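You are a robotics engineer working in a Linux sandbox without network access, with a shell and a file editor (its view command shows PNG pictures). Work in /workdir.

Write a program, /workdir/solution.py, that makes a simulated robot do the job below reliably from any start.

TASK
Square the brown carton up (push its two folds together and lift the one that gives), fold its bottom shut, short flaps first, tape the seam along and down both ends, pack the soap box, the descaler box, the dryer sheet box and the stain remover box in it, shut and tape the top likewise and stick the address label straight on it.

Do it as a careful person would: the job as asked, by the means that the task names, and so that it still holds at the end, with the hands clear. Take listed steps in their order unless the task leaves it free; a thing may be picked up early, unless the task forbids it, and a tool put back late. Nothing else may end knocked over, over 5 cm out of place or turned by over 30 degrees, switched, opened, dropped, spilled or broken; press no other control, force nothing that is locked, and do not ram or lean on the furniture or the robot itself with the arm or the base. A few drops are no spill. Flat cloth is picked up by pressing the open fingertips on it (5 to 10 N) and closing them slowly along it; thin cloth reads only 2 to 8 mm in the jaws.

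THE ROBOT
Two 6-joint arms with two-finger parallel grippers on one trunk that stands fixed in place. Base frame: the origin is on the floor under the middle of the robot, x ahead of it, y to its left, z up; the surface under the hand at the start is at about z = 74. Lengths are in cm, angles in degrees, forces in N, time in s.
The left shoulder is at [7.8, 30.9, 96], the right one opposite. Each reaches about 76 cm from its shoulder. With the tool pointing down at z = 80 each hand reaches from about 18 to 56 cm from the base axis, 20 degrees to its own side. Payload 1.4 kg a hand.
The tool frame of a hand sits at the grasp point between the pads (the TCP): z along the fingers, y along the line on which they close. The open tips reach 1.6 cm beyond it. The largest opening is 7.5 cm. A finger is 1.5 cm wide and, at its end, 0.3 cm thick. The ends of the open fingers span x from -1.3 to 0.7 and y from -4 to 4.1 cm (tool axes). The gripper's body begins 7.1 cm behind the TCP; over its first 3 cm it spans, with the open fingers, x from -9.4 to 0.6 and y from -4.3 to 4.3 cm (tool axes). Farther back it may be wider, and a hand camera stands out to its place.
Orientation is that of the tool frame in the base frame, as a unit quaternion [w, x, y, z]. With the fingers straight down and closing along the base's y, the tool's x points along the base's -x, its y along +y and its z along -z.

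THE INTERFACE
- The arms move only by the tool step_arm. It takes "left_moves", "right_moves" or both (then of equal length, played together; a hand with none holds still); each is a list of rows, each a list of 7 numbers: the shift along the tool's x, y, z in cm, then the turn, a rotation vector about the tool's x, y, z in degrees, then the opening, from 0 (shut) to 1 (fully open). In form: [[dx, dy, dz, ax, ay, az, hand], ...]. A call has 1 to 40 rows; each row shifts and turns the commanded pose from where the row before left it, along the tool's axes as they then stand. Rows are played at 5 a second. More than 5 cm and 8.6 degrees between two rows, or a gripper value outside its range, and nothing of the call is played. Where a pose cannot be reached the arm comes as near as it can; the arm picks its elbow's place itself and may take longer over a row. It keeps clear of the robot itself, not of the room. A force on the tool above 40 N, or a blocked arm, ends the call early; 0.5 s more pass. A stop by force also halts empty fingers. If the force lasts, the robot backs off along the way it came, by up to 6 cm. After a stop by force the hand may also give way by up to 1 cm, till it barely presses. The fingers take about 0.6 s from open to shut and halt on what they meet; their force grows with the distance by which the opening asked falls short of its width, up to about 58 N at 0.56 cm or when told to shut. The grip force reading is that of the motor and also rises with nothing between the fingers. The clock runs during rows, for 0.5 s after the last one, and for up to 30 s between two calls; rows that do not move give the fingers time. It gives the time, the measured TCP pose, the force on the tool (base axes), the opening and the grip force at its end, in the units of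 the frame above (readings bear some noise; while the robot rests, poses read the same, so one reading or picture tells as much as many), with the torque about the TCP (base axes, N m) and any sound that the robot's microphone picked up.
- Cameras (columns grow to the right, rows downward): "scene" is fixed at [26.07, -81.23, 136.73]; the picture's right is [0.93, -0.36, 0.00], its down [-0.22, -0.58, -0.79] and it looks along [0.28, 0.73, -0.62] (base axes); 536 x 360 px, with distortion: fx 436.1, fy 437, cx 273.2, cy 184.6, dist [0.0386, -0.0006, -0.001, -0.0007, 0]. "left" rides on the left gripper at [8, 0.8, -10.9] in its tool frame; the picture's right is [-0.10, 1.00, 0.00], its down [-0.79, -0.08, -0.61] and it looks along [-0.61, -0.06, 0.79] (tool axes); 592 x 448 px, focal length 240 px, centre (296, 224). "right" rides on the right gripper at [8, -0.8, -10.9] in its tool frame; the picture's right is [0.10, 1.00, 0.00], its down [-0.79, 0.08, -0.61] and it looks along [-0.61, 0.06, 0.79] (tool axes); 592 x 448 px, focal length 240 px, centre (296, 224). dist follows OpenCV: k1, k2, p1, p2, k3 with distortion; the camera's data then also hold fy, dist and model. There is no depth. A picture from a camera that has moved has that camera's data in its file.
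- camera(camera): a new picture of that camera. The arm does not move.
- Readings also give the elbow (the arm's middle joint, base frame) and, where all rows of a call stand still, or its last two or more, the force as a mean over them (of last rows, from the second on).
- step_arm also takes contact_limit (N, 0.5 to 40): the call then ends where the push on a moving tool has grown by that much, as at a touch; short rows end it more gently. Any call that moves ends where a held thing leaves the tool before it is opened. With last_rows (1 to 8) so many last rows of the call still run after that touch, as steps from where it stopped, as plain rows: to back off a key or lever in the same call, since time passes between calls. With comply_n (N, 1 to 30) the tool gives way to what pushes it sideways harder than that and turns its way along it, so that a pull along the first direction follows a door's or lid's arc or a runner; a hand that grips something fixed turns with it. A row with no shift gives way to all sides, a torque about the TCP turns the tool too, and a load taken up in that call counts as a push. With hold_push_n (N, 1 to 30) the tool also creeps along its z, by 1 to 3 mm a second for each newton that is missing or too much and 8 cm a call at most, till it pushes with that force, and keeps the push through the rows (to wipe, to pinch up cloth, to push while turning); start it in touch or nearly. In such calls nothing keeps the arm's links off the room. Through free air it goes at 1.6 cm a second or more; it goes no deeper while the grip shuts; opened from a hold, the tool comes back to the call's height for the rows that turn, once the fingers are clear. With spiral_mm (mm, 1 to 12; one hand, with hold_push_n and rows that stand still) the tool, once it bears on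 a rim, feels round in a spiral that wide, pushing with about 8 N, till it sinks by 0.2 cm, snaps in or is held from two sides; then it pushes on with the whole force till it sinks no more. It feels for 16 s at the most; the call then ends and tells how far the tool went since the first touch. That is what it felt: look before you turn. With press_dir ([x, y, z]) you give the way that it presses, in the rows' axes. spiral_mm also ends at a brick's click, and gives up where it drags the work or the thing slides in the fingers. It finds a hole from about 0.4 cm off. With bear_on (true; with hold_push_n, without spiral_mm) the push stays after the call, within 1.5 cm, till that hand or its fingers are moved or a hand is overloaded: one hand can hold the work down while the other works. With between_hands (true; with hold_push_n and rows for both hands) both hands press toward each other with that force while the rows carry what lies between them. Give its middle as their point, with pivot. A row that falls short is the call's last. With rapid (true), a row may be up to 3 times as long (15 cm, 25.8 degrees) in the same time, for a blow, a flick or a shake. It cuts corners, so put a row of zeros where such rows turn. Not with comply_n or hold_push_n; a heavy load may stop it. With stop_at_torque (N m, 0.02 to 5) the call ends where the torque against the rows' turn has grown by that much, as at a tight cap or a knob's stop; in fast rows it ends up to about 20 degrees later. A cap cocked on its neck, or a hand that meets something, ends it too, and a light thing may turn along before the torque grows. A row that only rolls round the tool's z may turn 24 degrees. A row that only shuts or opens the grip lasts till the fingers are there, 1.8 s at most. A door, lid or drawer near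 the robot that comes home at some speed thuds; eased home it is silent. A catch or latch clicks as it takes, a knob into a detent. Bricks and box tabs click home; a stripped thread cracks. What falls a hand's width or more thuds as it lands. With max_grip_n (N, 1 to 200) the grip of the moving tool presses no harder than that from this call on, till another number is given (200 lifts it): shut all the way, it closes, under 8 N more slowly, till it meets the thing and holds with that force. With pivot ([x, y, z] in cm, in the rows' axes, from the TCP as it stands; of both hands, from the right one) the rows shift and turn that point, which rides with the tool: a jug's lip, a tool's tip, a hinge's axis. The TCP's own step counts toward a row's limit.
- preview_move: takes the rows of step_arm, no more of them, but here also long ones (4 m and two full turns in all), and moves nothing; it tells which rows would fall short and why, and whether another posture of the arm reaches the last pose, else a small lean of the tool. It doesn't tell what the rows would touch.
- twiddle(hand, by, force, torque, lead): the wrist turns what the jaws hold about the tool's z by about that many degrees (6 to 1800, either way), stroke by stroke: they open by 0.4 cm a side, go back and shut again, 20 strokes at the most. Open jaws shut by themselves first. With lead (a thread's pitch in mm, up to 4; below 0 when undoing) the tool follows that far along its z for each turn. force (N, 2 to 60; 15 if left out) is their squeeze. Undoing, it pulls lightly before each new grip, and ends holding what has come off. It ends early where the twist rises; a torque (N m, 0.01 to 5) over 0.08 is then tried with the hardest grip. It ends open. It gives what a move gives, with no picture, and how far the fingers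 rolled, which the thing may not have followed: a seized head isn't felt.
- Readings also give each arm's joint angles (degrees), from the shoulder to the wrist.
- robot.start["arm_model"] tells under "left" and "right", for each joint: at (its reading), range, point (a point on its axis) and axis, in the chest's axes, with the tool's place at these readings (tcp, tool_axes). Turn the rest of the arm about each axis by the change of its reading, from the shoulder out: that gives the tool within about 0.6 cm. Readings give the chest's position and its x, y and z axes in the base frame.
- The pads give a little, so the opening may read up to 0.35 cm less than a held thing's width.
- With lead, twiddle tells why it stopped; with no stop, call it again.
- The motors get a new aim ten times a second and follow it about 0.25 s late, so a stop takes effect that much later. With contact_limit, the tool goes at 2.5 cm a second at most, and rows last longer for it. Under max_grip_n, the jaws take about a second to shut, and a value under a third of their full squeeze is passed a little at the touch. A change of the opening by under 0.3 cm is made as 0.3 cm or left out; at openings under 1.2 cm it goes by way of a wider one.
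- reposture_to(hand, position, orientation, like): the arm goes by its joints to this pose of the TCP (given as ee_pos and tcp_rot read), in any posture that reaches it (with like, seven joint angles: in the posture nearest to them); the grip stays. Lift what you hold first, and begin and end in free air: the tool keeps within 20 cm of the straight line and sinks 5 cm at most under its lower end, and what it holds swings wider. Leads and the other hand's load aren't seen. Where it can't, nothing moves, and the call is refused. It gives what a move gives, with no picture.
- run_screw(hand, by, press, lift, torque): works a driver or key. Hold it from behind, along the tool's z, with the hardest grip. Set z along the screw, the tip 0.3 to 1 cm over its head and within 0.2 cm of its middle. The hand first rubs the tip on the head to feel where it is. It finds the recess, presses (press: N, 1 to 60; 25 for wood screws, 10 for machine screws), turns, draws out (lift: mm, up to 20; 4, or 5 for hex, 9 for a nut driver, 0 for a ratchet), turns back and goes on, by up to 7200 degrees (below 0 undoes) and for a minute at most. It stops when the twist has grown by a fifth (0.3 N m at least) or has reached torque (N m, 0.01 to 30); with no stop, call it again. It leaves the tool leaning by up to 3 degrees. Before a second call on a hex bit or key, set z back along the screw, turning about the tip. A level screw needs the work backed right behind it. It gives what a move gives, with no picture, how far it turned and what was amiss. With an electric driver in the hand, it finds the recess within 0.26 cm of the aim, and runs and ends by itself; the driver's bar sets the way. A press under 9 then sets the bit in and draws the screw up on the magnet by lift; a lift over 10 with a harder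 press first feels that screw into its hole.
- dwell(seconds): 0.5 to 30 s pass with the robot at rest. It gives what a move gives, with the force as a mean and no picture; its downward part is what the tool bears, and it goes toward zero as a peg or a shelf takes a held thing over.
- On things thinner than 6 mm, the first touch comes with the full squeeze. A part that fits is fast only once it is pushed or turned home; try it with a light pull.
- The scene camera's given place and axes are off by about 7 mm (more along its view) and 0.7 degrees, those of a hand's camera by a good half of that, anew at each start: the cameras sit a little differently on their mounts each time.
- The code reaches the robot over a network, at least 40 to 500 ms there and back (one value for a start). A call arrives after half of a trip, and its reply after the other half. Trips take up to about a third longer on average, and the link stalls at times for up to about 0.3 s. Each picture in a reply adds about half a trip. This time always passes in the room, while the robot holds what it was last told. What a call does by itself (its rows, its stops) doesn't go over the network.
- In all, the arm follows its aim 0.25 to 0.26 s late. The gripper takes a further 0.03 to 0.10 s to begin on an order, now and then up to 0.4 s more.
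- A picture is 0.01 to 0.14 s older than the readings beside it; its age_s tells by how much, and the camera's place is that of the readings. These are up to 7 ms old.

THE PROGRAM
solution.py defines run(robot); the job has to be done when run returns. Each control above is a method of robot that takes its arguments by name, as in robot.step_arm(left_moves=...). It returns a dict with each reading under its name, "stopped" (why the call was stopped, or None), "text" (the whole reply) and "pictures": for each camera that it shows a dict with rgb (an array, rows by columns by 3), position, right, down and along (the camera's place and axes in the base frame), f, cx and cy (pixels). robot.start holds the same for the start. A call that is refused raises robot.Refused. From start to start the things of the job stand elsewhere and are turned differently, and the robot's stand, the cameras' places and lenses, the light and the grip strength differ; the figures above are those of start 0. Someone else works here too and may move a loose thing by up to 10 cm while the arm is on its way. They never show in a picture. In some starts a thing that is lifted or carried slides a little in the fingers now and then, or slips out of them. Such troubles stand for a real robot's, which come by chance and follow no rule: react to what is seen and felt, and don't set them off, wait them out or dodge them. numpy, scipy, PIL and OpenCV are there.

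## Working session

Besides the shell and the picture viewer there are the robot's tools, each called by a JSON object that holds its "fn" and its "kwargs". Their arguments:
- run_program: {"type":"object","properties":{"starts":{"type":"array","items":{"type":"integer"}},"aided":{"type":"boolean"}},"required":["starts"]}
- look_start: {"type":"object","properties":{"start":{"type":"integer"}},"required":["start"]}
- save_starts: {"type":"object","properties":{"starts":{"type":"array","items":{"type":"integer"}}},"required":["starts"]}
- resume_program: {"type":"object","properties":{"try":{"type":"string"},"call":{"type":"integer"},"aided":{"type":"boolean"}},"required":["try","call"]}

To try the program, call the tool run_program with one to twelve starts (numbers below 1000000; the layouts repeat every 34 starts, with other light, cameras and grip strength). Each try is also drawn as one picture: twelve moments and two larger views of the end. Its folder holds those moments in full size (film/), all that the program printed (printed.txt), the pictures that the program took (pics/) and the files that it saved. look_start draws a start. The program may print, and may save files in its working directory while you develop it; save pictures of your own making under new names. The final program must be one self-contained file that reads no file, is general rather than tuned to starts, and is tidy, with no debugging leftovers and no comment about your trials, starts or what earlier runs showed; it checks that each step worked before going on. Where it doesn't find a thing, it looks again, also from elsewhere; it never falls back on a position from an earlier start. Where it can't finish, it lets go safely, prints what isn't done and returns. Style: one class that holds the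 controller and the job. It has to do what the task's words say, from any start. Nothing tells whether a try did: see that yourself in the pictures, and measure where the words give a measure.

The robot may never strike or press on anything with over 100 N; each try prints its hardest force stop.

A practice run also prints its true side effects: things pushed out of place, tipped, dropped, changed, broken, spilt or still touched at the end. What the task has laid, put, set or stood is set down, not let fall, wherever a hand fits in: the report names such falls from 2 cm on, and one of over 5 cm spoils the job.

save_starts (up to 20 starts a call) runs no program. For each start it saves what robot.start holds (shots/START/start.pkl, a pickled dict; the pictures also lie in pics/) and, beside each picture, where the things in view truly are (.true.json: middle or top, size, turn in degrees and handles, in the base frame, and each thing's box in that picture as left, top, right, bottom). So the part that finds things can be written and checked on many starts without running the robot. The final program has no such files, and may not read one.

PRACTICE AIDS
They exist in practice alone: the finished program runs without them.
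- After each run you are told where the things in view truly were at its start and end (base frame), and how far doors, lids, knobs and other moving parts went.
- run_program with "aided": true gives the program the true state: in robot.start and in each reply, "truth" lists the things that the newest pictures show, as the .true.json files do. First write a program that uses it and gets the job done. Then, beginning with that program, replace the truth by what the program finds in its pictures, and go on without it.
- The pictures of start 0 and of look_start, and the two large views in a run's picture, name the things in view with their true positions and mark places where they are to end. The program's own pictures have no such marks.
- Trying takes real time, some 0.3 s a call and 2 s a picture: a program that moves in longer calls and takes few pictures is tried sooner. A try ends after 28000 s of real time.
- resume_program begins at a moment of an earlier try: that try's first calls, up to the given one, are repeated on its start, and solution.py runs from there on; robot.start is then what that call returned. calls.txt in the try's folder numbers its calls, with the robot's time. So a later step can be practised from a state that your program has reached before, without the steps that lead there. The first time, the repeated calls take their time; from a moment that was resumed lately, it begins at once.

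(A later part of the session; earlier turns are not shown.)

```bash
cd /workdir; cat src/d_vision.py; cat dev/harness.py
```

```text
    # ------------------------------------------------------------------ looking

    def view(self, camera, picture):
        """A picture with its colours, its camera and the part of it that the robot leaves open."""
        logs = np.log(cv2.GaussianBlur(np.asarray(picture['rgb'], np.float32), (0, 0), 0.7) + 6)
        view = SimpleNamespace(
            camera=camera, light=logs.mean(-1), evidence={}, position=vec(*picture['position']),
            axes=np.column_stack([picture['right'], picture['down'], picture['along']]),
            focal=vec(picture['f'], picture.get('fy', picture['f'])), middle=vec(picture['cx'], picture['cy']) - 0.5,
            bulge=picture.get('dist', [0])[0], links=np.zeros((6, 30)), play=np.repeat((0.05, 0.03), 3))
        view.pivot = view.position
        if camera != 'scene':
            tcp, axes = self.read_pose(camera)
            view.pivot, view.play = tcp, np.repeat((0.4, 0.15), 3)
            view.links[:, OFFSETS[camera]] = jacobian(camera, inverse(camera, tcp, axes)[0])
        swing = np.radians(np.cross(view.axes.T, view.pivot - view.position).T)
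        view.links[:, MOUNTS[camera]] = np.block([[view.axes, np.zeros((3, 3))], [swing, view.axes]])
        view.nudge = view.links @ self.errors.mean

        tint = logs[..., [0, 2]] - logs[..., 1:2]
        table = project(view, GRID[22:52, 17:108].reshape(-1, 3))
        samples = np.column_stack([sample(np.ascontiguousarray(plane), table) for plane in (tint[..., 0], tint[..., 1], view.light)])
        samples = samples[(norm(samples[:, :2] - TABLE_TINT - self.casts.get(camera, 0)) < 0.11) & (samples[:, 2] > 4)]
        if len(samples) > 200:
            self.casts.setdefault(camera, np.median(samples[:, :2], 0) - TABLE_TINT)
        view.level = np.median(samples[:, 2]) if len(samples) > 30 else 4.75
        tint = tint - self.casts.get(camera, 0)
        view.saturation, view.hue = norm(tint), heading(np.moveaxis(tint, -1, 0))

        solids = []
        for hand in OTHER:
            tcp, axes = self.pose(hand)
            if hand == camera:
                finger = FINGER + Y * self.gap(hand) / 2
                solids += [tcp + part @ axes.T for part in (finger, finger * vec(1, -1, 1), PALM)]
                continue
            for centre, radius in zip(*self.balls(hand, inverse(hand, tcp, axes)[0], self.gap(hand) / 7.5)):
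                if (centre - view.position) @ view.axes[:, 2] > radius:
                    solids.append(centre + (radius + 1) * RING @ view.axes.T)
        view.open = 1 - cv2.dilate(cover(view, solids), np.ones((9, 9)))
        return view

    def look(self, *cameras):
        return [self.view(camera, self.robot.camera(camera=camera)['pictures'][camera]) for camera in cameras]

    def go_and_look(self, hand, attempt=0, tilt=45, distance=22, height=101):
        """Bring a free hand to where its camera sees its own end of the carton; each attempt tries another side."""
        target = self.centre
        facing = (heading(self.axes[:, 0]) - 40 if hand == RIGHT else heading(target - MOUNT[hand]) - 15) + (0, -25, 20)[attempt % 3]
        options = [(0.05 * abs(turn) + 0.1 * abs(nearer),
                    (vec(*target[:2], height) - rot(Z, facing + turn) @ X * (distance - nearer), down(facing + turn, tilt - nearer)))
                   for turn in range(-60, 61, 15) for nearer in (0, 6, -6, -12)]
        pose = self.choose(hand, options, lambda pose: [(*pose, 1)], room=3)
        if pose is not None and norm(self.tip(hand) - pose[0]) > 2:
            self.travel(hand, *pose, 1)

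    def look_round(self, attempt=0):
        """Pictures of the whole table, from both hands and from the scene camera."""
        views = []
        for places, tilt in (({RIGHT: -45, LEFT: 3}, 24), ({LEFT: 24, RIGHT: -18}, 38)):
            for hand, y in places.items():
                y += (0, 7, -7)[attempt % 3]
                self.travel(hand, vec(26 + tilt / 6 + 3 * attempt, y, 103), down((y - MOUNT[hand][1]) / 4, tilt), 1)
            views += self.look(LEFT, RIGHT, 'scene')
        return views

    def trust(self, fit, least):
        """Whether enough of a fit's outline was found. A good fit also tells how the cameras sit."""
        if fit and fit.found > 0.7:
            self.learn(*fit.lesson)
        return bool(fit) and fit.found > least

    def seek(self, views, colour, shapes, height, side, yaws):
        """Find a thing anywhere on the table: the best fit of its shapes round the patches of its colour."""
        def patches(view, colour, width):
            picture = (share(view, colour) * view.open).astype(np.float32)
            return cv2.GaussianBlur(sample(picture, project(view, GRID + Z * height)), (0, 0), width)

        maps = [patches(view, colour, side / 2.5) for view in views]
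        if colour in COMPANIONS:
            maps = [np.sqrt(own * patches(view, COMPANIONS[colour], 4)) for own, view in zip(maps, views)]
        density, fits = np.mean(maps, 0) * self.on_table, []
        for attempt in range(4):
            cell = np.unravel_index(density.argmax(), density.shape)
            if density[cell] < 0.01 or any(fit.found > 0.6 for fit in fits):
                break
            density = density * (norm(GRID - GRID[cell]) > side + 1)
            for variant, shape in enumerate(shapes):
                fits.append(locate(views, self.errors, colour, shape, [vec(*GRID[cell][:2], yaw) for yaw in yaws], (5, 5, 20), min(10, side)))
                fits[-1].variant = variant
        return max(fits, key=lambda fit: fit.found, default=None)

    def find(self, what, views, *wanted, least=0.4):
        """Seek a thing in these pictures and then in new ones, from other places."""
        for attempt in range(3):
            fit = self.seek(views if views and not attempt else self.look_round(attempt), *wanted)
            if self.trust(fit, least):
                return fit
        raise RuntimeError(f'the {what} was not found')

    def find_flat_carton(self, views=None):
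        self.set_carton(vec(45, 0, 0), rot(Z, 90) @ rot(X, -90), FLAT_SKEW, OPEN, OPEN)
        shape = [lambda values: self.carton_shape((*values, FLAT_SKEW, 0, 0))]
        self.take_carton_pose(*self.find('flat carton', views, 'carton', shape, 0.5, 18, range(40, 141, 10), least=0.55).values, FLAT_SKEW)

    def find_gun(self, views=None):
        self.set_gun(*self.find('tape gun', views, 'gun', [gun_shape], 5, 6, range(-30, 91 if views else 330, 8), least=0.5).values)

    def find_box(self, name, views=None):
        sizes = [BOXES[name][order] for order in ([[0, 1, 2]] if views else [[0, 1, 2], [0, 2, 1], [1, 2, 0]])]
        fit = self.find(name, views, name, [lying(size) for size in sizes], 2, 5, range(0, 180, 20), least=0.45)
        self.set_box(name, fit.values, fit.values[2], sizes[fit.variant])

    def find_label(self, views=None):
        self.set_label(*self.find('label', views, 'label', [label_shape], LABEL_HEIGHT, 7, range(-45, 46, 15)).values)

    def bare_table(self, views):
        return np.max([sample(evidence(view, 'table'), project(view, GRID)) for view in views], 0) > 0.5

    def survey(self):
        """Find the table, the things of the job and what else stands about."""
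        first = [self.view(camera, picture) for camera, picture in self.robot.start['pictures'].items()]
        views = self.look_round()
        bare = cv2.morphologyEx(self.bare_table(views).astype(np.uint8), cv2.MORPH_OPEN, np.ones((5, 5)))
        outlines = cv2.findContours(bare, cv2.RETR_EXTERNAL, cv2.CHAIN_APPROX_SIMPLE)[0]
        corners = np.vstack([part for part in outlines if cv2.contourArea(part) > 100])
        self.on_table = cv2.fillConvexPoly(0 * bare, cv2.convexHull(corners), 1)
        self.find_flat_carton(views)
        self.find_gun(views)
        self.find_label(views)
        for name in BOXES:
            self.find_box(name, views)
        for view in first + views:
            view.nudge = view.links @ self.errors.mean
        things = [block(centre, axes, half + 1.5) for centre, axes, half in self.obstacles.values()]
        xs, ys, bare = GRID[:, 0, 0], GRID[0, :, 1], self.bare_table(first + views)
        strange = ~bare & (np.max([sample(view.open * (1 - cover(view, things)), project(view, GRID)) for view in views], 0) > 0.9)
        middle = np.abs(ys + 15) < 42
        self.table_edge = xs[(bare[:, middle].mean(1) > 0.35).argmax()]
        back = min(xs[(xs > self.table_edge + 30) & (strange[:, middle].sum(1) > 18)], default=xs[-1])
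        left = min(ys[(ys > 20) & (strange[(xs > self.table_edge + 3) & (xs < back - 4)].sum(0) > 2)], default=ys[-1])
        self.obstacles['back'] = (vec(back + 20, 0, TABLE), np.eye(3), vec(20, 100, 27))
        self.obstacles['left'] = (vec(self.table_edge + 30, left + 20, TABLE), np.eye(3), vec(30, 20, 7))
        self.gun_home = self.gun
        self.choose_spot()

    def carton_shape(self, values):
        """Walls and flaps of the carton, from its place, heading, skew and the upper long flaps' angles."""
        x, y, yaw, skew, far, near = values
        across, plates = rot(Z, -skew) @ Y, []
        long, short = CREASES
        walls = [(X * long, across, short, SHORT_HINGE), (-X * long, -across, short, SHORT_HINGE),
                 (-across * short, X, long, HALF_HIGH), (across * short, -X, long, HALF_HIGH)]
        for (middle, along, half, hinge), upper, lower in zip(walls, (*self.upper[:2], far, near), self.lower):
            inward = vec(-along[1], along[0], 0)
            plates.append(block(middle - inward * CARD / 2, np.column_stack([along, inward, Z]), vec(half, CARD / 2, hinge)))
            for end, angle in ((1, upper), (-1, lower)):
                ray, inner = (inward * sin(a) + end * Z * cos(a) for a in (angle, angle + 90))
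                plates.append(block(middle + end * Z * hinge + (ray * FLAP - inner * CARD) / 2,
                                    np.column_stack([along, inner, ray]), vec(half - 0.25, CARD / 2, FLAP / 2)))
        centre, axes = self.carton_pose(x, y, yaw, skew)
        return [centre + plate @ axes.T for plate in plates]

    def carton_pose(self, x, y, yaw, skew):
        """Centre and axes of the carton, resting on the table the way it does."""
        if self.axes[2, 2] < 0.5:
            height = CARD + CREASES[1] * cos(skew)
        else:
            height = HALF_HIGH + (CARD if self.lower == SHUT else FLAP)
        return vec(x, y, TABLE + height), rot(Z, yaw - heading(self.axes[:, 0])) @ self.axes

    def take_carton_pose(self, x, y, yaw, skew):
        self.set_carton(*self.carton_pose(x, y, yaw, skew), skew)

    def fit_carton(self, views, radius, skews=(0,), flaps=None):
        yaw = heading(self.axes[:, 0])
        guesses = [vec(*self.centre[:2], yaw + turn, self.skew + skew, *angles)
                   for turn in ((0, -12, 12, -24, 24) if radius > 5 else (0,)) for skew in skews for angles in flaps or [self.upper[2:]]]
        loose = 12 if 10 < self.upper[2] < 80 or flaps else 3
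        skew = 0.1 if self.skew == FLAT_SKEW else 2 if max(self.upper + self.lower) > 60 else 10
        return locate(views, self.errors, 'carton', self.carton_shape, guesses, (4, 4, 10, skew, loose, loose), radius)

    def look_at_carton(self, hands=(LEFT, RIGHT), attempt=0):
        for hand in hands:
            self.go_and_look(hand, attempt)
        return self.look('scene', *hands)

    def see_carton(self, hands=(LEFT, RIGHT), skews=(0,)):
        """Find the carton about where it is expected. Returns the views that show it."""
        for attempt in range(3):
            views = self.look_at_carton(hands, attempt)
            for radius in (4, 12):
                fit = self.fit_carton(views, radius, skews)
                if self.trust(fit, 0.6):
                    self.take_carton_pose(*fit.values[:4])
                    return fit.views
        raise RuntimeError('the carton is not standing as it should')

    def see_how_it_lies(self):
        """Find the carton with one end taped, whether it stands or lies; the tape tells which end that is."""
        centre, frame = self.centre, self.axes
        for attempt in range(3):
            views, results = self.look_at_carton(attempt=attempt), []
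            for pitch, ends in product((0, -90), ((OPEN, SHUT), (SHUT, OPEN))):
                self.set_carton(centre, frame @ rot(X, pitch), 0, *ends)
                fit = self.fit_carton(views, 8)
                self.take_carton_pose(*fit.values[:4])
                legs = self.tape_found(fit.views, 1 if self.upper == SHUT else -1)[1:]
                results.append((fit.found + 0.15 * (sum(legs) + (not results)), fit, (self.centre, self.axes, self.skew, *ends)))
                self.trace(f'lies {pitch} {ends[0][0]} q{fit.found:.2f} {vec(*legs)}')
                if results[-1][0] > 1.05:
                    break
            score, fit, state = max(results, key=lambda result: result[0])
            self.set_carton(*state)
            if score > 0.75 and self.trust(fit, 0.6):
                return
        raise RuntimeError('the carton is not standing as it should')

    def tape_found(self, views, end=1):
        """Shares of the seam and of the left and right leg, at this end of the carton, on which tape shows."""
        strips = [(Z * end, [vec(u, 0, end * (HALF_HIGH + 0.3)) for u in np.linspace(-9.5, 9.5, 14)])]
        strips += [(X * side, [vec(side * (HALF_LONG + 0.2), 0, end * (HALF_HIGH - w)) for w in (0.6, 1.2, 1.8, 2.4, 3)]) for side in (1, -1)]
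        shares = []
        for normal, strip in strips:
            points = self.centre + (vec(*strip)[:, None] + vec(-0.8, 0.8, -5.5, 5.5)[:, None] * Y) @ self.axes.T
            taped = np.zeros(len(strip), bool)
            for view in views:
                sight = view.position - points.mean((0, 1))
                if sight @ self.axes @ normal > 0.15 * norm(sight):
                    colour, free = (sample(np.float32(plane), project(view, points)) for plane in (view.saturation, view.open))
                    taped |= (free.min(1) > 0.9) & (colour[:, :2].min(1) > max(0.5, np.median(colour[:, 2:]) + 0.1))
            shares.append(taped.mean())
        return shares

    def see_folds(self):
        fit = self.fit_carton(self.look(LEFT, RIGHT, 'scene'), 4)
        if not self.trust(fit, 0.6):
            return False
        self.take_carton_pose(*fit.values[:3], FLAT_SKEW)
        return True

    def see_seam(self):
        """Whether both long flaps lie flat under the left hand: no card shows where they would stand."""
        fit = self.fit_carton(self.look(LEFT, 'scene'), 2, flaps=[(90, 90), (40, 75), (75, 46)])
        if fit.found > 0.55:
            self.take_carton_pose(*fit.values[:4])
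        view, standing = fit.views[0], False
        beside = view.open * (1 - cv2.dilate(cover(view, self.carton_shape((*fit.values[:4], 90, 90))), np.ones((9, 9))))
        for side in (-1, 1):
            pixels = project(view, vec(*[self.at(u, side * (HALF_SHORT - r * sin(a)), LID + r * cos(a))
< truncated lines 252-264 >
...             return fit.values
        return None

    def see_gun(self):
        values = self.see_again(RIGHT, 'gun', gun_shape, self.gun, 0.5)
        if values is None:
            self.find_gun()
        else:
            self.set_gun(*values)

    def see_box(self, hand, name):
        centre, axes, _ = self.obstacles[name]
        values = self.see_again(hand, name, lying(self.sizes[name]), (*centre[:2], heading(axes[:, 0])), 0.5)
        if values is None:
            self.find_box(name)
        else:
            self.set_box(name, values, values[2])

    def see_label(self):
        values = self.see_again(LEFT, 'label', label_shape, (*self.label[0][:2], self.label[1]), 0.45)
        if values is None:
            self.find_label()
        else:
            self.set_label(*values)
"""Development harness: logging, checkpoints, truth in place of vision, mock robot."""
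import sys,os,pickle,glob,time,traceback,inspect
sys.path.insert(0,'/workdir/dev')
import job
from job import *
from scipy.optimize import least_squares
np.set_printoptions(precision=1,suppress=True,linewidth=220)
SKIP=('robot','reading','T','random')
import builtins
LOG=[None]
def print(*a):
    if LOG[0]: builtins.print(*a,file=LOG[0],flush=True)
    else: builtins.print(*a)
def carton_truth(T,lastn=None):
    M={'':(0,-7.6,0),'back wall':(0,7.6,0),'left wall':(10.65,0,0),'right wall':(-10.65,0,0)}
    for e,k in(('bottom',-1),('top',1)):
        M.update({f'front {e} flap':(0,-7.5,5.05*k),f'back {e} flap':(0,7.5,5.05*k),f'left {e} flap':(10.6,0,4.7*k),f'right {e} flap':(-10.6,0,4.7*k)})
    ns=[t['n'] for n,t in T.items() if n.startswith('brown carton') and 'inside' not in n]
    ok=[k for k in ns if ns.count(k)>=4]
    if not ok: return None
    nn=max(ok); a,b=[],[]
    for k,m in M.items():
        t=T.get(('brown carton '+k).strip())
        if t and t['n']>=nn: a.append(m); b.append(t['pivot'] if 'flap' in k else t['centre'])
    a,b=np.array(a),np.array(b); sh0=0
    for k,f in(('left wall',1),('right wall',1),('back wall',-1)):
        t=T.get('brown carton '+k)
        if t and t['n']>=nn: sh0=np.radians(t['now']-90)*f
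    def model(sh): q=a.copy(); q[:,0]+=a[:,1]*np.sin(sh); q[:,1]*=np.cos(sh); return q
    q=model(sh0); R0=Rotation.align_vectors(b-b.mean(0),q-q.mean(0))[0]
    res=lambda x:np.r_[(x[3:6]+Rotation.from_rotvec(x[:3]).apply(model(x[6]))-b).ravel(),(x[6]-sh0)*(30 if sh0 else .05)]
    x=least_squares(res,np.r_[R0.as_rotvec(),b.mean(0),sh0]).x; R=Rotation.from_rotvec(x[:3]).as_matrix()
    fl={''.join(w[0] if w!='bottom' else 'B' for w in n.split()[2:-1]):t['now'] for n,t in sorted(T.items()) if t['n']>=nn and n.endswith('flap')}
    return x[3:6],R,-np.degrees(x[6]),fl,nn
def flat_truth(T):
    """centre and heading of u (to the left) of the flat carton"""
    M={'':(0,7.5),'back wall':(0,-7.5),'left wall':(0,10.5),'right wall':(0,-10.5)}
    for e,k in(('bottom',-1),('top',1)):
        M.update({f'front {e} flap':(8.9*k,7.5),f'back {e} flap':(8.9*k,-7.5),f'left {e} flap':(8.5*k,10.5),f'right {e} flap':(8.5*k,-10.5)})
    a,b=[],[]
    for k,m in M.items():
        t=T.get(('brown carton '+k).strip())
        if t: a.append(complex(*m)); b.append(complex(*t['centre'][:2]))
    a,b=np.array(a),np.array(b); r=((b-b.mean())*np.conj(a-a.mean())).sum(); r/=abs(r); c=b.mean()-r*a.mean()
    return vec(c.real,c.imag,TABLE+0.5),np.degrees(np.angle(r))+90
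def thing_truth(T,name):
    if name=='carton': c,y=flat_truth(T); return vec(*c[:2],y)
    t=T.get({'gun':'red tape gun','label':'address label'}.get(name,name))
    if t is None: return np.full(3,np.nan)
    return vec(*(t['handles'][0]+rot(Z,t['yaw'])@ROLL if name=='gun' else t['centre'])[:2],t['yaw']+90*(name=='label'))
def belief(p,name):
    if name=='carton': return vec(*p.centre[:2],heading(p.axes[:,0]))
    if name=='gun': return p.gun.copy()
    if name=='label': c,y=p.label; return vec(*c[:2],y)
    c,R,_=p.obstacles[name]; return vec(*c[:2],heading(R[:,0]))
def thing_error(p,T,name):
    e=belief(p,name)-thing_truth(T,name); e[2]=wrap(e[2],180); return e
def survey_report(p,T):
    return ' '.join(f'{n[:4]}{thing_error(p,T,n)}' for n in('carton','gun','label',*BOXES))+f" edge {p.table_edge:.0f} back {p.obstacles['back'][0][0]-20:.0f} left {p.obstacles['left'][0][1]-20:.0f}"
class Proxy:
    def __init__(s,robot,n=0):
        s.r=robot; s.n=n; s.start=robot.start; s.T={}; s.Refused=robot.Refused; s.note(robot.start); s.mock=type(robot).__name__=='Mock'; s.t0=time.time()
    def note(s,r):
        for t in r.get('truth',[]): s.T[t['name']]=dict(t,n=s.n)
    def carton(s):
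        c=carton_truth(s.T)
        if c is None or c[4]!=s.n: return ''
        p,R,sk,fl,_=c
        return f' C{p} y{heading(R[:,0]):.0f} uz{np.degrees(np.arcsin(R[2,0])):.0f} w{heading((np.cross(R[:,0],Z)@R[:,2],R[2,2])):.0f} sk{sk:.0f} '+' '.join(f'{k}{v:.0f}' for k,v in fl.items() if abs(v)>2.5 and not 88.5<v<91.5)
    def where(s):
        return '/'.join(f'{f.function}:{f.lineno}' for f in inspect.stack(0)[2:] if f.filename.endswith('job.py') and f.function not in('play','move','run','<lambda>','work'))[:60]
    def camera(s,camera):
        r=s.r.camera(camera=camera); s.n+=1; s.note(r)
        if not s.mock:
            with open('shots.pkl','ab') as o: pickle.dump(dict(n=s.n,camera=camera,where=s.where(),T=s.T,state=s.p.state(),reading={k:v for k,v in s.p.reading.items() if k not in('pictures','truth')},pic=r['pictures'][camera]),o)
        return r
    def step_arm(s,**kw):
        p=s.p; warn=''; aim=dict(p.command)
        for h in OTHER:
            P,R,g=aim[h]
            for row in kw.get(h+'_moves',[]): P,R,g=P+R@row[:3],R@spin(row[3:6]),row[6]
            aim[h]=(P,R,g)
        old_aim=p.command; p.command=aim
        try: return s.step2(kw)
        finally: p.command=old_aim
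    def step2(s,kw):
        p=s.p; warn=''
        for h in OTHER:
            if h+'_moves' in kw:
                m=inverse(h,*p.command[h][:2])
                if m[1]<3: warn+=f' !!{h} margin {m[1]:.0f} {m[0]}'
                if s.mock:
                    c=p.clearance(h,m[0],p.command[h][2],ignore=list(p.obstacles)+['table'])
                    if c<0:
                        a,ra=p.balls(h,m[0],p.command[h][2]); b,rb=p.balls(OTHER[h],p.joints(OTHER[h]),p.command[OTHER[h]][2])
                        D=norm(a[:,None]-b[None])-ra[:,None]-rb; i,j=np.unravel_index(D.argmin(),D.shape)
                        warn+=f' !!{h} arms {D.min():.1f} ball {i}/{len(a)} {a[i]} vs {j}/{len(b)} trunk {min((box_distance(a,t)-ra).min() for t in TRUNK):.1f}'
        r=s.r.step_arm(**kw); s.n+=1; s.note(r); old=p.reading; p.reading=r
        o=f'#{s.n} {s.where()}'
        for h in OTHER:
            if h+'_moves' in kw: o+=f' {h[0].upper()}{p.tip(h)} e{norm(p.read_pose(h)[0]-p.command[h][0]):.1f} F{norm(p.force(h)):.0f} g{p.gap(h):.2f}'
        extra={k:v for k,v in r.items() if not k.startswith(('left_','right_','chest')) and k not in('t','text','truth','pictures','arm_model','stops so far') and 'joints allow' not in k and v}
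        for l in r['text'].split('\n'):
            if 'leant' in l: warn+=' !!'+l
        if 'label' in o and not s.mock:
            t=s.T['address label']; warn+=f" LAB{'?' if t['n']<s.n else ''}{vec(*t['centre'])} y{t['yaw']:.0f} t{t['tilt']} z{t['foot_top_z']} {t['size']}"
        if not s.mock:
            print(o+s.carton()+warn,str(extra)[:200] if extra else '')
            with open('log.pkl','ab') as f: pickle.dump((s.n,dict(p.command),p.errors.mean,{k:v for k,v in r.items() if k!='pictures'}),f)
        elif warn:
            key=s.where().split(':')[0]
            if key!=getattr(s,'lastkey',''): print(o+warn)
            s.lastkey=key
        return r
PUSH=job.pushing
class Mock:
    mock=True
    class Refused(Exception): pass
    def __init__(s,n):
        from viz import truth
        s.start=pickle.load(open(f'/workdir/shots/{n%34}/start.pkl','rb')); s.start['truth']=list(truth(n).values()); s.rows=0; s.layout=n%34; s.pushes=[]
        def spy(hand,p,axes,*a,**k):
            P,R=PUSH(hand,p,axes,*a,**k); pt=k.get('point',a[2] if len(a)>2 else TIP); s.pushes=s.pushes[-40:]+[(hand,P-R@pt,R,p-axes@pt,axes)]; return P,R
        job.pushing=spy
    def step_arm(s,**k):
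        r={a:b for a,b in s.start.items() if a not in('truth','pictures')}; r['stopped']=None; r['text']=''
        for h in OTHER:
            p,R,g=s.p.command[h]
            for hh,P1,R1,P0,R0 in s.pushes[::-1]:
                if hh==h and np.abs(R1-R).max()<1e-6 and norm(P1-p)<4: p,R=P0+p-P1,R0; break
            q=Rotation.from_matrix(R).as_quat(); r[h+'_ee_pos']=list(p); r[h+'_tcp_rot']=[q[3],*q[:3]]
            for row in k.get(h+'_moves',[]):
                assert norm(row[:3])<=5 and norm(row[3:6])<=8.6,row
        s.rows+=max(len(k.get(h+'_moves',[])) for h in OTHER)
        return r
    def camera(s,camera): return {'pictures':s.start['pictures']}
class Dev(Packer):
    """truth in place of vision"""
    def __init__(s,robot,load=None):
        px=Proxy(robot); px.p=s
        if px.mock: robot.p=s
        else:
            LOG[0]=open('log.txt','w')
            if not load: pickle.dump({k:v for k,v in robot.start.items()},open('start.pkl','wb'))
        Packer.__init__(s,px)
        if load:
            d=pickle.load(open(load,'rb')); px.n=d.pop('n'); T=d.pop('T'); px.T={**T,**{k:dict(v,n=px.n) for k,v in px.T.items()}} if not px.mock else T
            r=d.pop('reading'); s.__dict__.update(d)
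            if px.mock or 'left_ee_pos' not in s.reading: s.reading=r
    def state(s): return {k:v for k,v in s.__dict__.items() if k not in SKIP}
    def save(s,name):
        if s.robot.mock: return
        pickle.dump(dict(s.state(),n=s.robot.n,T=s.robot.T,reading={k:v for k,v in s.reading.items() if k!='pictures'}),open(f'{name}.pkl','wb')); print('CKPT',name,'call',s.robot.n)
    def shoot(s,*cams):
        for c in cams: s.robot.camera(camera=c)
    def true_carton(s):
        p,R,sk,fl,n=carton_truth(s.robot.T)
        if n<s.robot.n-3: print('   stale truth',n)
        for flip in (np.diag([1,1,1]),np.diag([1,-1,-1]),np.diag([-1,-1,1]),np.diag([-1,1,-1])):
            if np.trace(s.axes.T@R@flip)>2: break
        R=R@flip
        return p,heading(R[:,0]),sk*(-flip[0,0]*flip[1,1])
    def trust(s,fit,least):
        s.q=fit.found if fit else 0; return Packer.trust(s,fit,least)
    def fit_carton(s,*a,**k):
        f=Packer.fit_carton(s,*a,**k); s.q=f.found; s.flaps_seen=f.values[4:]
        if f.found<0.6: print('   low carton fit q%.2f'%f.found,f.values)
        return f
    def report_carton(s,before):
        p,yaw,sk=s.true_carton(); print('   saw carton: moved',s.centre-before,'err',s.centre-p,'yaw %.1f skew %.1f'%(wrap(heading(s.axes[:,0])-yaw),s.skew-sk),'flaps',s.flaps_seen,'q%.2f'%s.q)
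    def see_carton(s,hands=(LEFT,RIGHT),skews=(0,)):
        if s.robot.mock:
            for h in hands: s.go_and_look(h)
            return
        b=s.centre; v=Packer.see_carton(s,hands,skews); s.report_carton(b); return v
    def see_how_it_lies(s):
        if s.robot.mock: return s.see_carton()
        b=s.centre; Packer.see_how_it_lies(s); s.report_carton(b)
    def tape_found(s,*a): return [1,1,1] if s.robot.mock else Packer.tape_found(s,*a)
    def see_seam(s):
        if s.robot.mock: s.set_carton(upper=SHUT); return True
        b=s.centre; r=Packer.see_seam(s); s.report_carton(b); return r
    def see_folds(s):
        if s.robot.mock: return True
        r=Packer.see_folds(s); print('   saw folds',r,thing_error(s,s.robot.T,'carton'),'q%.2f'%s.q,'offsets',s.errors.mean[:12]); return r
    def checked(s,name,f,*a):
        if s.robot.mock: return
        b=belief(s,name); f(s,*a); print('   saw',name,'moved',belief(s,name)-b,'err',thing_error(s,s.robot.T,name),'q%.2f'%s.q)
    def see_label(s): s.checked('label',Packer.see_label)
    def see_gun(s): s.checked('gun',Packer.see_gun)
    def see_box(s,hand,name): s.checked(name,Packer.see_box,hand,name)
    def look(s,*c):
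        return [] if s.robot.mock else Packer.look(s,*c)
    def feel_table(s,h):
        if not s.robot.mock: Packer.feel_table(s,h)
    def survey(s):
        T=s.robot.T
        if not s.robot.mock:
            Packer.survey(s); print('  ',survey_report(s,s.robot.T)); print('   spot',vec(*s.spot),'gun',s.gun,'flat',s.centre,'%.0f'%heading(s.axes[:,0]),'offsets',s.errors.mean[:12]); return
        s.look_round(); c,yaw=flat_truth(T); s.set_carton(c,rot(Z,yaw)@rot(X,-90),FLAT_SKEW,OPEN,OPEN)
        w=pickle.load(open('/workdir/dev/world.pkl','rb'))[s.robot.r.layout]; s.table_edge=5*round(w['edge']/5); g=w['gun']
        if s.robot.r.layout in (23,33): s.table_edge=20
        hy=T['pump housing']['centre'][1] if 'pump housing' in T else {2:56,3:56,16:56,23:36,24:56,25:41,29:46,30:41}[s.robot.r.layout]
        if g[1]>0 or g[2]>35: g=vec(s.table_edge+16,hy-101,10)
        s.set_gun(*(vec(g[0],g[1],0)+rot(Z,g[2])@ROLL)[:2],g[2])
        s.obstacles['back']=(vec(s.table_edge+64,0,TABLE),np.eye(3),vec(20,100,27)); s.obstacles['left']=(vec(s.table_edge+30,min(50,hy-6)+20,TABLE),np.eye(3),vec(30,20,7))
        s.gun_home=s.gun; s.choose_spot(); print('   edge',s.table_edge,'spot',vec(*s.spot),'gun',s.gun,'flat',s.centre,'%.0f'%heading(s.axes[:,0]))
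        for n in BOXES: s.set_box(n,T[n]['centre'],T[n]['yaw'])
        s.set_label(*thing_truth(T,'label'))
    def gap(s,h):
        if not s.robot.mock: return Packer.gap(s,h)
        f=inspect.stack(0)[1].function
        return 2.2 if 'gun' in f else BOXES[inspect.stack(0)[1].frame.f_locals['name']][1] if 'box' in f else 0.3
    def choose(s,hand,options,poses,*a,**k):
        o=Packer.choose(s,hand,options,poses,*a,**k)
        if inspect.stack(0)[2].function not in('grasp_cost','<listcomp>','pack') and (s.verbose or s.chosen_cost>4): print('   chose',inspect.stack(0)[1].function,inspect.stack(0)[2].function,hand,'cost %.1f'%s.chosen_cost,'base',[round(c,2) for c,x in options if x is o])
        return o
    verbose=False
    def far_flap_angle(s): return Packer.far_flap_angle(s)
    def trace(s,t):
        if not s.robot.mock or 'TROUBLE' in t: print('      ',t)
    def move_box(s,hand,name,places):
        a=s.obstacles[name][0]; r=Packer.move_box(s,hand,name,places); (s.robot.mock and s.chosen_cost<2) or print('   moved',name[:4],hand[0],a[:2],'->',s.obstacles[name][0][:2],len(places),'c%.1f'%s.chosen_cost); return r
def stages(p,names):
    for n in names:
        p.save(n if not os.path.exists(n+'.pkl') else n+'2')
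        if not p.robot.mock: print('==',n)
        try: getattr(p,n)()
        except RuntimeError as e:
            print('FAILED',n,e); p.robot.mock or builtins.print('FAILED',n,e); return False
    p.save('end'); return True
ALL=['survey','clear_space','square_up','bring_to_work_spot','stand_up','fold_flaps','turn_for_taping','tape','turn_over','pack','fold_flaps','turn_for_taping','tape','take_label','stick_label','return_gun']
```

```bash
cd /workdir; cat dev/out.sh; dev/out.sh 074_start22 -34; echo; dev/out.sh 074_start0 -34
```

```text
#!/bin/bash
# dev/out.sh RUN_startK from to : compact log between two call numbers
cd /workdir/runs; python3 - "$@" <<'P'
import sys,re
a=int(sys.argv[2]) if len(sys.argv)>2 else 0; b=int(sys.argv[3]) if len(sys.argv)>3 else 9999; n=0
L=open(sys.argv[1]+'/log.txt').read().split('\n')
if a<0: a=max(int(l.split()[0][1:]) for l in L if l.startswith('#'))+a
for l in L:
    if l.startswith('#'):
        n=int(l.split()[0][1:]); w=l.split(' '); fs=[f for f in w[1].split('/') if not f.startswith(('grip','go:'))]
        w[1]='/'.join(['T' if fs[0].startswith('travel') else fs[0]]+([fs[1].split(':')[0]] if len(fs)>1 and fs[0].startswith(('travel','carry','fold:','roll')) else [])); l=' '.join(w)
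        if re.search('T/(look_round|go_and_look)',l) and '!!' not in l and '{' not in l: continue
        l=re.sub(r' uz-?[01]\b','',l); l=re.sub(r' w-?(0|1|89|90|91)\b','',l); l=re.sub(r'\[ +','[',l); l=re.sub(r' +',' ',l)
    if a<=n<=b and not l.startswith('CKPT'): print(l[:260])
P
#97 T/pinch_far_flap R[52.7 -23.2 100.7] e0.5 F5 g5.26 C[44.9 -13.6 86.6] y92 sk3 lB24 
#98 reach:464 R[52.6 -19.5 95.1] e0.8 F6 g5.26 C[44.8 -13.6 86.6] y92 sk3 lB24 !!right margin -3 [5.2 51.7 36.2 90.6 -33.3 -85.7] {'right hand out of reach, approached as far as the arm can': 'row 5 (row 5: joint 4 at its end (1 is at the shoulder); short by 0
#99 reach:464 R[52.5 -19.2 94.2] e0.6 F2 g5.26 C[44.8 -13.6 86.6] y92 sk3 lB24 !!right margin -1 [5.6 51.2 38.4 88.6 -33.3 -85.2] 
#100 pinch_far_flap:1070 R[52.6 -19.1 94.1] e0.6 F1 g0.25 C[44.8 -13.6 86.7] y92 sk3 lB24 !!right margin -1 [5.6 51.2 38.4 88.6 -33.3 -85.2] 
#101 reach:464 R[51.6 -13.3 94.5] e0.4 F2 g0.25 C[44.1 -7.5 86.9] y89 sk3 lB24 
#102 pinch_far_flap:1083 R[51.9 -13.2 95.1] e0.4 F3 g0.25 C[44.7 -7.4 87.2] y89 w-86 sk3 lB24 
   saw carton: moved [ 0.7 -0.5  0. ] err [ 0.1 -0.7 -0.7] yaw -0.4 skew 1.9 flaps [ 2.7 -0.8] q0.85
#106 T/fold_left_flap L[48.9 8.2 98. ] e0.5 F5 g3.92 C[44.8 -7.4 87.2] y89 w-86 sk3 lB24 
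#107 fold_left_flap:1122 L[50.3 2.4 97.2] e0.2 F1 g0.00 C[44.8 -7.4 87.2] y89 w-86 sk3 lB24 
#108 fold:1035/fold_left_flap L[50.1 0.9 97.2] e0.7 F2 g0.00 R[51.9 -12.7 95.1] e1.0 F2 g0.25 C[44.8 -6.9 87.1] y90 w-86 sk3 lB30 
       fold t10 a17 r6.2 f1.0
#109 fold:1035/fold_left_flap L[50.5 -0.1 96.8] e0.7 F3 g0.00 R[52.2 -13.4 94.9] e0.7 F2 g0.25 C[45. -7.4 87.1] y89 w-88 sk4 lB34 
       fold t27 a21 r5.8 f2.3
#110 fold:1035/fold_left_flap L[50.7 -0.5 96.3] e1.0 F4 g0.00 R[52.2 -13.2 94.7] e1.4 F4 g0.25 C[45. -7.4 86.9] y89 w-88 sk3 lB39 
       fold t31 a28 r5.6 f2.9
#111 fold:1035/fold_left_flap L[50.6 -1. 95.9] e1.4 F4 g0.00 R[52.1 -13.2 94.6] e1.8 F4 g0.25 C[44.9 -7.4 86.9] y89 sk3 lB44 
       fold t38 a34 r5.4 f3.7
#112 fold:1035/fold_left_flap L[50.7 -1.7 95. ] e2.1 F6 g0.00 R[51.9 -13.3 94.3] e1.9 F5 g0.25 C[44.6 -7.8 86.7] y89 sk0 lB52 
       fold t52 a46 r5.1 f4.9
#113 fold:1035/fold_left_flap L[50.5 -2.4 94.3] e3.0 F6 g0.00 R[51.8 -13.3 94.3] e2.1 F6 g0.25 C[44.5 -7.7 86.7] y88 sk1 lB62 
       fold t64 a57 r5.1 f6.4
#114 fold:1035/fold_left_flap L[49.2 -4. 92.3] e2.4 F4 g0.00 R[51.7 -13.1 94.3] e1.9 F3 g0.25 C[44.3 -7.5 86.8] y89 sk1 lB88 
       fold t75 a84 r5.9 f4.6
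#115 fold:1035/fold_left_flap L[48.5 -4.6 90.1] e3.0 F3 g0.00 R[51.9 -13.1 94.3] e0.6 F2 g0.25 C[44.4 -7.3 86.8] y89 sk2 lB106 
       fold t102 a104 r6.4 f4.2
#116 fold:1035/fold_left_flap L[47.7 -4.3 88.1] e3.4 F6 g0.00 R[51.9 -13.1 94.3] e0.7 F6 g0.25 C[44.5 -7.1 86.8] y88 sk3 lB117 
       fold t122 a121 r6.8 f4.3
#117 fold_left_flap:1125 L[45. 6.2 97.9] e0.3 F0 g0.00 R[51.5 -12.9 94.5] e0.6 F1 g0.25 C[44. -6.8 86.8] y90 sk3 lB63 
#118 fold_right_flap:1150 L[52.5 6.2 95.4] e0.3 F4 g4.54 C[44. -6.8 86.8] y90 sk3 lB63 
#119 reach:464 L[52.7 3.8 95.4] e0.1 F1 g4.54 C[44. -6.8 86.8] y90 sk3 lB63 
#120 reach:464 L[52.6 -1.4 95.6] e0.1 F1 g4.54 C[44. -6.8 86.8] y90 sk3 lB63 
#121 fold_right_flap:1152 L[52.6 -1.4 95.5] e0.0 F1 g0.25 R[51.8 -12.9 95. ] e0.3 F1 g3.74 C[45.2 -6.7 86.7] y89 sk3 lB62 
#122 fold_right_flap:1160 R[47.4 -20.9 97.1] e0.5 F2 g0.00 C[45.1 -6.8 86.7] y88 sk3 lB62 
#123 fold:1035/fold_right_flap L[52.4 -1.9 95.5] e0.3 F3 g0.25 R[47.1 -18.1 97.4] e0.5 F3 g0.00 C[45.2 -7.1 86.7] y89 sk3 lB62 
       fold t10 a20 r6.5 f0.5
#124 fold:1035/fold_right_flap L[52.7 -1.3 95.5] e0.1 F2 g0.25 R[47.6 -17.4 96.5] e0.7 F1 g0.00 C[45.3 -6.6 86.6] y89 sk3 lB62 rB3 
       fold t30 a23 r5.6 f2.0
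#125 fold:1035/fold_right_flap L[52.6 -1.4 95.5] e0.5 F1 g0.25 R[47.6 -17.1 96.1] e1.1 F2 g0.00 C[45.3 -6.6 86.6] y89 sk3 lB62 rB6 
       fold t33 a29 r5.4 f2.7
#126 fold:1035/fold_right_flap L[52.6 -1.4 95.5] e0.7 F2 g0.25 R[47.7 -16.8 95.7] e1.6 F4 g0.00 C[45.3 -6.5 86.7] y89 sk4 lB62 rB10 
       fold t39 a34 r5.2 f3.7
#127 fold:1035/fold_right_flap L[52.7 -1.3 95.4] e1.3 F4 g0.25 R[46.7 -16.2 94.7] e2.5 F5 g0.00 C[45.5 -6.2 86.7] y89 sk6 fB-6 lB62 rB14 
       fold t52 a46 r4.6 f5.0
#128 fold:1035/fold_right_flap L[52.8 -1.1 95.4] e1.6 F7 g0.29 R[45.4 -15.9 93.1] e3.5 F10 g0.00 C[45.6 -5.6 86.6] y89 sk8 fB-10 lB62 rB11 
       fold t64 a64 r3.6 f4.9
FAILED fold_flaps the right flap stuck


#144 fold:1035/fold_left_flap L[45.9 -6.1 95.6] e2.6 F6 g0.00 R[47.1 -18.3 96. ] e3.0 F6 g0.25 C[40. -14.6 87.6] y87 uz-2 w-87 sk-6 bB-3 lB45 
       fold t38 a33 r5.0 f5.9
#145 fold:1035/fold_left_flap L[45.6 -7.3 94.8] e3.0 F6 g0.00 R[46.9 -18.7 95.6] e3.5 F5 g0.25 C[39.6 -15. 87.3] y86 uz-4 sk-4 lB52 
       fold t51 a45 r4.7 f7.2
#146 fold:1035/fold_left_flap L[45.5 -7.9 94.2] e3.7 F9 g0.00 R[46.8 -18.8 95.5] e3.9 F7 g0.25 C[39.5 -15. 87.3] y86 uz-4 sk-4 lB59 
       fold t63 a55 r4.7 f8.9
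#147 fold:1035/fold_left_flap L[45. -8.5 93.3] e4.4 F8 g0.00 R[46.9 -18.5 95.6] e4.0 F9 g0.25 C[39.5 -14.7 87.4] y86 uz-4 sk-3 lB76 
       fold t73 a70 r4.9 f9.5
#148 fold:1035/fold_left_flap L[43.3 -9.8 90.7] e4.1 F9 g0.00 R[46.6 -17.8 95.6] e2.7 F4 g0.25 C[39.3 -13.7 87.4] y87 uz-4 sk-1 lB106 
       fold t88 a98 r6.5 f7.4
#149 fold:1035/fold_left_flap L[41.7 -8.5 86.8] e3.3 F3 g0.00 R[46.8 -17.7 95.5] e1.8 F5 g0.25 C[39.5 -12.8 87.3] y87 uz-4 sk4 lB134 
       fold t116 a132 r7.0 f4.2
#150 fold_left_flap:1125 L[40.7 1.3 97.8] e0.5 F4 g0.00 R[47.3 -18.2 96.7] e1.9 F2 g0.25 C[40.2 -12.9 88.3] y88 w-87 sk3 bB-4 lB71 
#151 fold_right_flap:1150 L[48.3 0.7 95.5] e0.1 F1 g4.45 C[40.2 -12.9 88.3] y88 w-87 sk3 bB-4 lB71 
#152 reach:464 L[48.2 -1.8 96. ] e0.4 F1 g4.45 C[40.2 -12.9 88.3] y88 w-87 sk3 bB-4 lB71 
#153 reach:464 L[48.1 -1.8 95.5] e0.4 F1 g4.45 C[40.2 -12.9 88.3] y88 w-87 sk3 bB-4 lB71 
#154 reach:464 L[47.8 -6.8 95.9] e0.7 F4 g4.45 C[40.2 -12.9 88.3] y88 w-87 sk3 bB-4 lB71 
#155 fold_right_flap:1152 L[47.8 -7. 96. ] e0.8 F0 g0.25 R[47.4 -18. 96.7] e1.9 F1 g3.76 C[40.4 -13.1 86.7] y87 sk3 lB71 
#156 fold_right_flap:1160 R[42.3 -25.8 98.5] e1.5 F2 g0.00 C[40.3 -13.1 86.6] y87 sk3 lB71 
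#157 fold:1035/fold_right_flap L[47.7 -7.3 96. ] e0.5 F1 g0.25 R[42. -23.7 98.9] e1.6 F2 g0.00 C[40.3 -13.2 86.7] y87 sk3 lB71 rB4 
       fold t10 a13 r7.8 f2.0
#158 fold:1035/fold_right_flap L[47.8 -7.1 96.1] e0.5 F2 g0.25 R[42.3 -23.1 97.6] e1.9 F2 g0.00 C[40.3 -13.1 86.7] y87 sk3 lB71 rB8 
       fold t23 a18 r6.6 f2.9
#159 fold:1035/fold_right_flap L[47.8 -7.1 96. ] e0.6 F1 g0.25 R[42.2 -23. 97. ] e2.1 F3 g0.00 C[40.3 -13.1 86.7] y87 sk3 lB71 rB10 
       fold t28 a22 r6.1 f4.2
#160 fold:1035/fold_right_flap L[47.8 -7.1 96. ] e0.9 F3 g0.25 R[42. -22.7 96.7] e2.3 F4 g0.00 C[40.4 -13. 86.7] y87 sk3 lB71 rB13 
       fold t32 a25 r5.9 f5.5
#161 fold:1035/fold_right_flap L[47.8 -7.1 96. ] e1.1 F4 g0.25 R[41.9 -22.3 96.5] e2.5 F4 g0.00 C[40.4 -13. 86.7] y87 sk3 lB71 rB17 
       fold t35 a30 r5.8 f6.7
#162 fold:1035/fold_right_flap L[47.7 -7.1 96. ] e1.2 F4 g0.25 R[41.7 -21.6 96.2] e2.6 F4 g0.00 C[40.2 -13. 86.7] y87 sk3 lB71 rB24 
       fold t40 a36 r5.9 f7.4
#163 fold:1035/fold_right_flap L[47.6 -7.1 95.9] e1.5 F4 g0.25 R[41.7 -20.8 95.8] e3.3 F6 g0.00 C[40.2 -13. 86.6] y86 sk3 lB71 rB34 
       fold t54 a44 r6.0 f9.4
#164 fold:1035/fold_right_flap L[47.5 -7.1 96. ] e1.4 F4 g0.25 R[41.4 -20.1 95.3] e4.1 F4 g0.00 C[40. -12.9 86.6] y86 sk3 ft3 lB71 rB42 
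       fold t62 a53 r6.2 f11.4
#165 fold:1052/fold_right_flap L[47.5 -7.1 96. ] e1.4 F2 g0.25 R[41.3 -20.9 96.2] e2.0 F2 g0.00 C[40. -12.9 86.6] y86 sk3 lB71 rB30 
#166 fold:1035/fold_right_flap L[47.4 -7. 95.9] e1.3 F3 g0.25 R[40.5 -19.7 94.9] e4.4 F5 g0.00 C[39.9 -12.9 86.6] y86 sk3 ft3 lB71 rB48 
       fold t71 a57 r6.1 f12.0
#167 fold:1035/fold_right_flap L[47.4 -7.1 95.9] e1.2 F3 g0.25 R[40.1 -19.5 94.4] e5.2 F6 g0.00 C[39.8 -12.9 86.7] y85 sk3 ft4 lB71 rB54 
       fold t75 a62 r6.0 f12.0
#168 fold:1052/fold_right_flap L[47.3 -7.1 95.9] e1.2 F2 g0.25 R[39.5 -20.3 95.8] e2.0 F2 g0.00 C[39.7 -12.9 86.7] y85 sk3 ft3 lB71 rB37 
#169 fold:1035/fold_right_flap L[47.5 -7. 96. ] e1.3 F2 g0.25 R[38.8 -19.5 94.3] e4.6 F8 g0.00 C[39.7 -12.9 86.7] y85 sk3 ft3 lB71 rB55 
       fold t80 a63 r5.9 f12.0
#170 fold:1035/fold_right_flap L[47.5 -7. 95.9] e1.3 F2 g0.25 R[38.7 -19.2 93.8] e4.7 F6 g0.00 C[39.7 -12.9 86.7] y85 sk3 ft3 lB71 rB64 
       fold t81 a69 r5.9 f12.0
#171 fold:1035/fold_right_flap L[47.7 -6.9 95.9] e1.4 F2 g0.25 R[38.7 -19. 93.2] e5.1 F6 g0.00 C[39.8 -12.9 86.6] y85 sk3 ft3 lB71 rB73 
       fold t87 a74 r5.7 f12.0
#172 fold:1052/fold_right_flap L[47.7 -6.9 95.9] e1.4 F3 g0.25 R[38.9 -19.5 95. ] e1.8 F2 g0.00 C[39.8 -12.8 86.6] y85 sk3 lB71 rB48 
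#173 fold:1035/fold_right_flap L[47.8 -6.8 95.9] e1.5 F4 g0.25 R[38.5 -19.2 93.6] e5.2 F9 g0.00 C[39.8 -12.8 86.6] y85 sk3 lB71 rB66 
       fold t92 a70 r5.5 f12.0
#174 fold:1035/fold_right_flap L[47.6 -7. 95.9] e1.4 F4 g0.25 R[38.5 -19.2 93.5] e5.1 F8 g0.00 C[39.8 -12.8 86.6] y85 sk3 lB71 rB67 
       fold t88 a71 r5.8 f12.0
#175 fold:1035/fold_right_flap L[47.7 -6.9 95.9] e1.4 F3 g0.25 R[38.5 -19.2 93.5] e5.2 F8 g0.00 C[39.8 -12.8 86.6] y85 sk3 lB71 rB67 
       fold t89 a71 r5.6 f12.0
#176 fold:1035/fold_right_flap L[47.7 -7. 95.9] e1.4 F3 g0.25 R[38.5 -19.1 93.5] e5.1 F10 g0.00 C[39.8 -12.8 86.6] y85 sk3 lB71 rB67 
       fold t89 a71 r5.7 f12.0
#177 fold:1035/fold_right_flap L[47.7 -7. 95.9] e1.4 F3 g0.25 R[38.5 -19.1 93.4] e5.1 F10 g0.00 C[39.8 -12.8 86.6] y85 sk3 lB71 rB67 
       fold t89 a71 r5.7 f12.0
#178 fold:1035/fold_right_flap L[47.7 -7. 95.9] e1.4 F2 g0.25 R[38.5 -19.2 93.4] e5.0 F10 g0.00 C[39.8 -12.8 86.6] y85 sk3 lB71 rB68 
       fold t89 a72 r5.7 f12.0
FAILED fold_flaps the right flap stuck
```

```bash
cd /workdir; dev/out.sh 074_start8 -50; sed -n 250,266p src/d_vision.py
```

```text
#71 T/open_tube R[54.4 -33.1 78.4] e2.4 F2 g0.52 C[45.9 -15.8 74.7] y120 sk88 
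#72 T/open_tube L[37. 0.1 80.4] e0.7 F2 g0.00 C[45.9 -15.8 74.7] y120 sk88 
   saw folds True [ 0.1 -0.7 -0.6] q0.90 offsets [-0.2 -0.5  0.5 -3.5  2.1 -0.6 -0.8  0.7 -1.5  2.9  1.3 -1.2]
#76 open_tube:926 L[36.8 0.1 74.2] e4.1 F6 g0.00 R[54.3 -33.1 74.7] e3.3 F13 g0.58 C[45.9 -15.8 74.8] y120 uz2 sk88 
       table left 0.02 lag 2.49
       table right 0.10 lag 2.85
#77 open_tube:929 L[36.9 -0.3 74.4] e5.5 F24 g0.00 R[53.7 -30.8 74.9] e5.3 F15 g0.58 C[45.5 -14.7 74.7] y121 uz2 sk88 
       span 34.3
#78 open_tube:940 L[36.7 0. 74.3] e16.7 F2 g0.00 R[54.8 -30.5 75.2] e16.9 F3 g0.58 C[45.6 -14.5 74.7] y124 uz2 sk88 {'stopped': 'stopped in row 15 (right hand): the arm was blocked (hand on something outside); the commanded pose is now the measured one', 'stop
       span 35.0
#79 open_tube:940 L[36. 0.6 74.3] e17.3 F2 g0.00 R[53.9 -30.5 76.7] e16.4 F4 g0.52 C[44.5 -14.4 74.6] y122 sk88 {'stopped': 'stopped in row 22 (right hand): the arm was blocked (hand on something outside); the commanded pose is now the measured one', 'stopped 
       span 35.4
#80 open_tube:940 L[41.7 -5.4 80. ] e1.2 F1 g0.00 R[45.2 -21.1 84. ] e1.9 F0 g0.52 C[45.5 -15.9 74.6] y121 sk88 
       span 16.3
#81 leave_folds:964 L[41.3 -4.9 84.2] e4.0 F2 g0.00 R[44.9 -21.3 88. ] e4.3 F2 g0.52 C[45.5 -15.9 74.6] y121 sk88 !!right margin -4 [-4.6 53.9 50.4 91.6 -47.9 -29.5] {'right hand out of reach, approached as far as the arm can': 'row 5 (row 5: joint 4 at its en
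#92 T/open_tube R[54.5 -33.4 78.8] e2.1 F6 g1.42 C[45.6 -16. 74.7] y121 sk88 
#93 T/open_tube L[36.3 -0.3 80.5] e0.7 F3 g0.00 C[45.6 -16. 74.7] y121 sk88 
   saw folds True [ 0.  -0.8 -0.9] q0.90 offsets [-0.2 -0.5  0.4 -3.5  2.2 -0.5 -0.8  0.7 -1.4  2.9  1.4 -1.2]
#97 open_tube:926 L[36. -0.2 74.2] e4.1 F7 g0.00 R[54.5 -33.2 74.7] e3.3 F11 g1.39 C[45.5 -16. 74.7] y121 uz2 sk88 
       table left 0.01 lag 2.50
       table right -0.11 lag 2.64
#98 open_tube:929 L[37. -1.8 74.4] e4.6 F10 g0.00 R[53.8 -31.8 74.9] e5.6 F14 g1.48 C[45.8 -16.2 74.8] y121 uz2 sk88 
       span 33.5
#99 open_tube:940 L[36.7 -1.5 74.4] e17.1 F1 g0.00 R[54.6 -31.8 75.1] e16.8 F2 g1.42 C[45.8 -16. 74.8] y123 uz2 sk88 {'stopped': 'stopped in row 16 (right hand): the arm was blocked (hand on something outside); the commanded pose is now the measured one', 'sto
       span 34.3
#100 open_tube:940 L[36.1 -1. 74.4] e17.7 F2 g0.00 R[54.1 -31.4 75.6] e16.6 F1 g1.42 C[45.2 -15.8 74.7] y122 sk88 {'stopped': 'stopped in row 20 (left hand): the force on the tool passed its limit at 40 N (the readings are from after the stop); the commanded p
       span 34.5
#101 open_tube:940 L[36.4 -1.6 74.5] e7.9 F25 g0.00 R[52.3 -29.4 83. ] e8.3 F15 g1.51 C[44.6 -15.1 78.3] y121 sk58 
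       span 32.4
#102 open_tube:946 L[36.3 -1.4 74.4] e1.1 F19 g0.00 R[43.9 -14.4 88.7] e2.6 F6 g1.45 C[40.5 -9.1 81.8] y119 uz3 sk-36 lt3 
#103 open_tube:949 L[29.8 10.1 85.7] e1.0 F1 g0.00 C[39.2 -6.6 81.2] y120 sk-25 
#104 open_tube:950 R[41. -8.9 86.2] e3.9 F4 g1.42 C[38. -4.5 79.7] y120 sk-45 
#105 open_tube:951 R[50.9 -26.3 86.8] e1.1 F3 g1.42 C[40.4 -8.8 81.9] y120 sk5 
#106 open_tube:953 R[52.5 -29.4 89.5] e0.8 F3 g1.42 C[40.4 -8.8 81.9] y120 sk5 
   saw carton: moved [-2.   2.1  0.2] err [ 0.1 -0.6 -0. ] yaw -0.9 skew -0.8 flaps [ 0.1 -0.3] q0.87
== bring_to_work_spot
#112 T/carry L[33.3 3.8 79.4] e0.8 F3 g0.00 C[40.4 -8.8 81.9] y120 sk5 
#113 T/carry R[38.8 -19.6 102.6] e24.9 F2 g0.00 C[40.4 -8.8 81.9] y120 sk5 {'right hand out of reach, approached as far as the arm can': 'row 5 (row 5: joint 4 at its end (1 is at the shoulder); short by 0.6 cm and 3.0 degrees)'}
FAILED bring_to_work_spot the right arm was stopped on its way

        for side in (-1, 1):
            pixels = project(view, vec(*[self.at(u, side * (HALF_SHORT - r * sin(a)), LID + r * cos(a))
                                         for a in (46, 54) for u in range(-4, 11) for r in range(1, 7)]))
            card = sample(np.float32(share(view, 'carton')), pixels)[sample(beside, pixels) > 0.9]
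            standing |= card.sum() > 0.75 * len(card) + 1
        self.set_carton(upper=TENT if standing else SHUT)
        return not standing

    def see_again(self, hand, colour, shape, values, least):
        """Place and heading of a thing that the hand is about to take, or None if it is not there."""
        views = self.look(hand, 'scene')
        for radius, turns in ((3, (0,)), (12, range(-45, 46, 15))):
            fit = locate(views, self.errors, colour, shape, [vec(*values) + turn * Z for turn in turns], (3, 3, 15), radius)
            if fit.doubt[:2].max() < 1 and self.trust(fit, least):
                return fit.values
        return None
```

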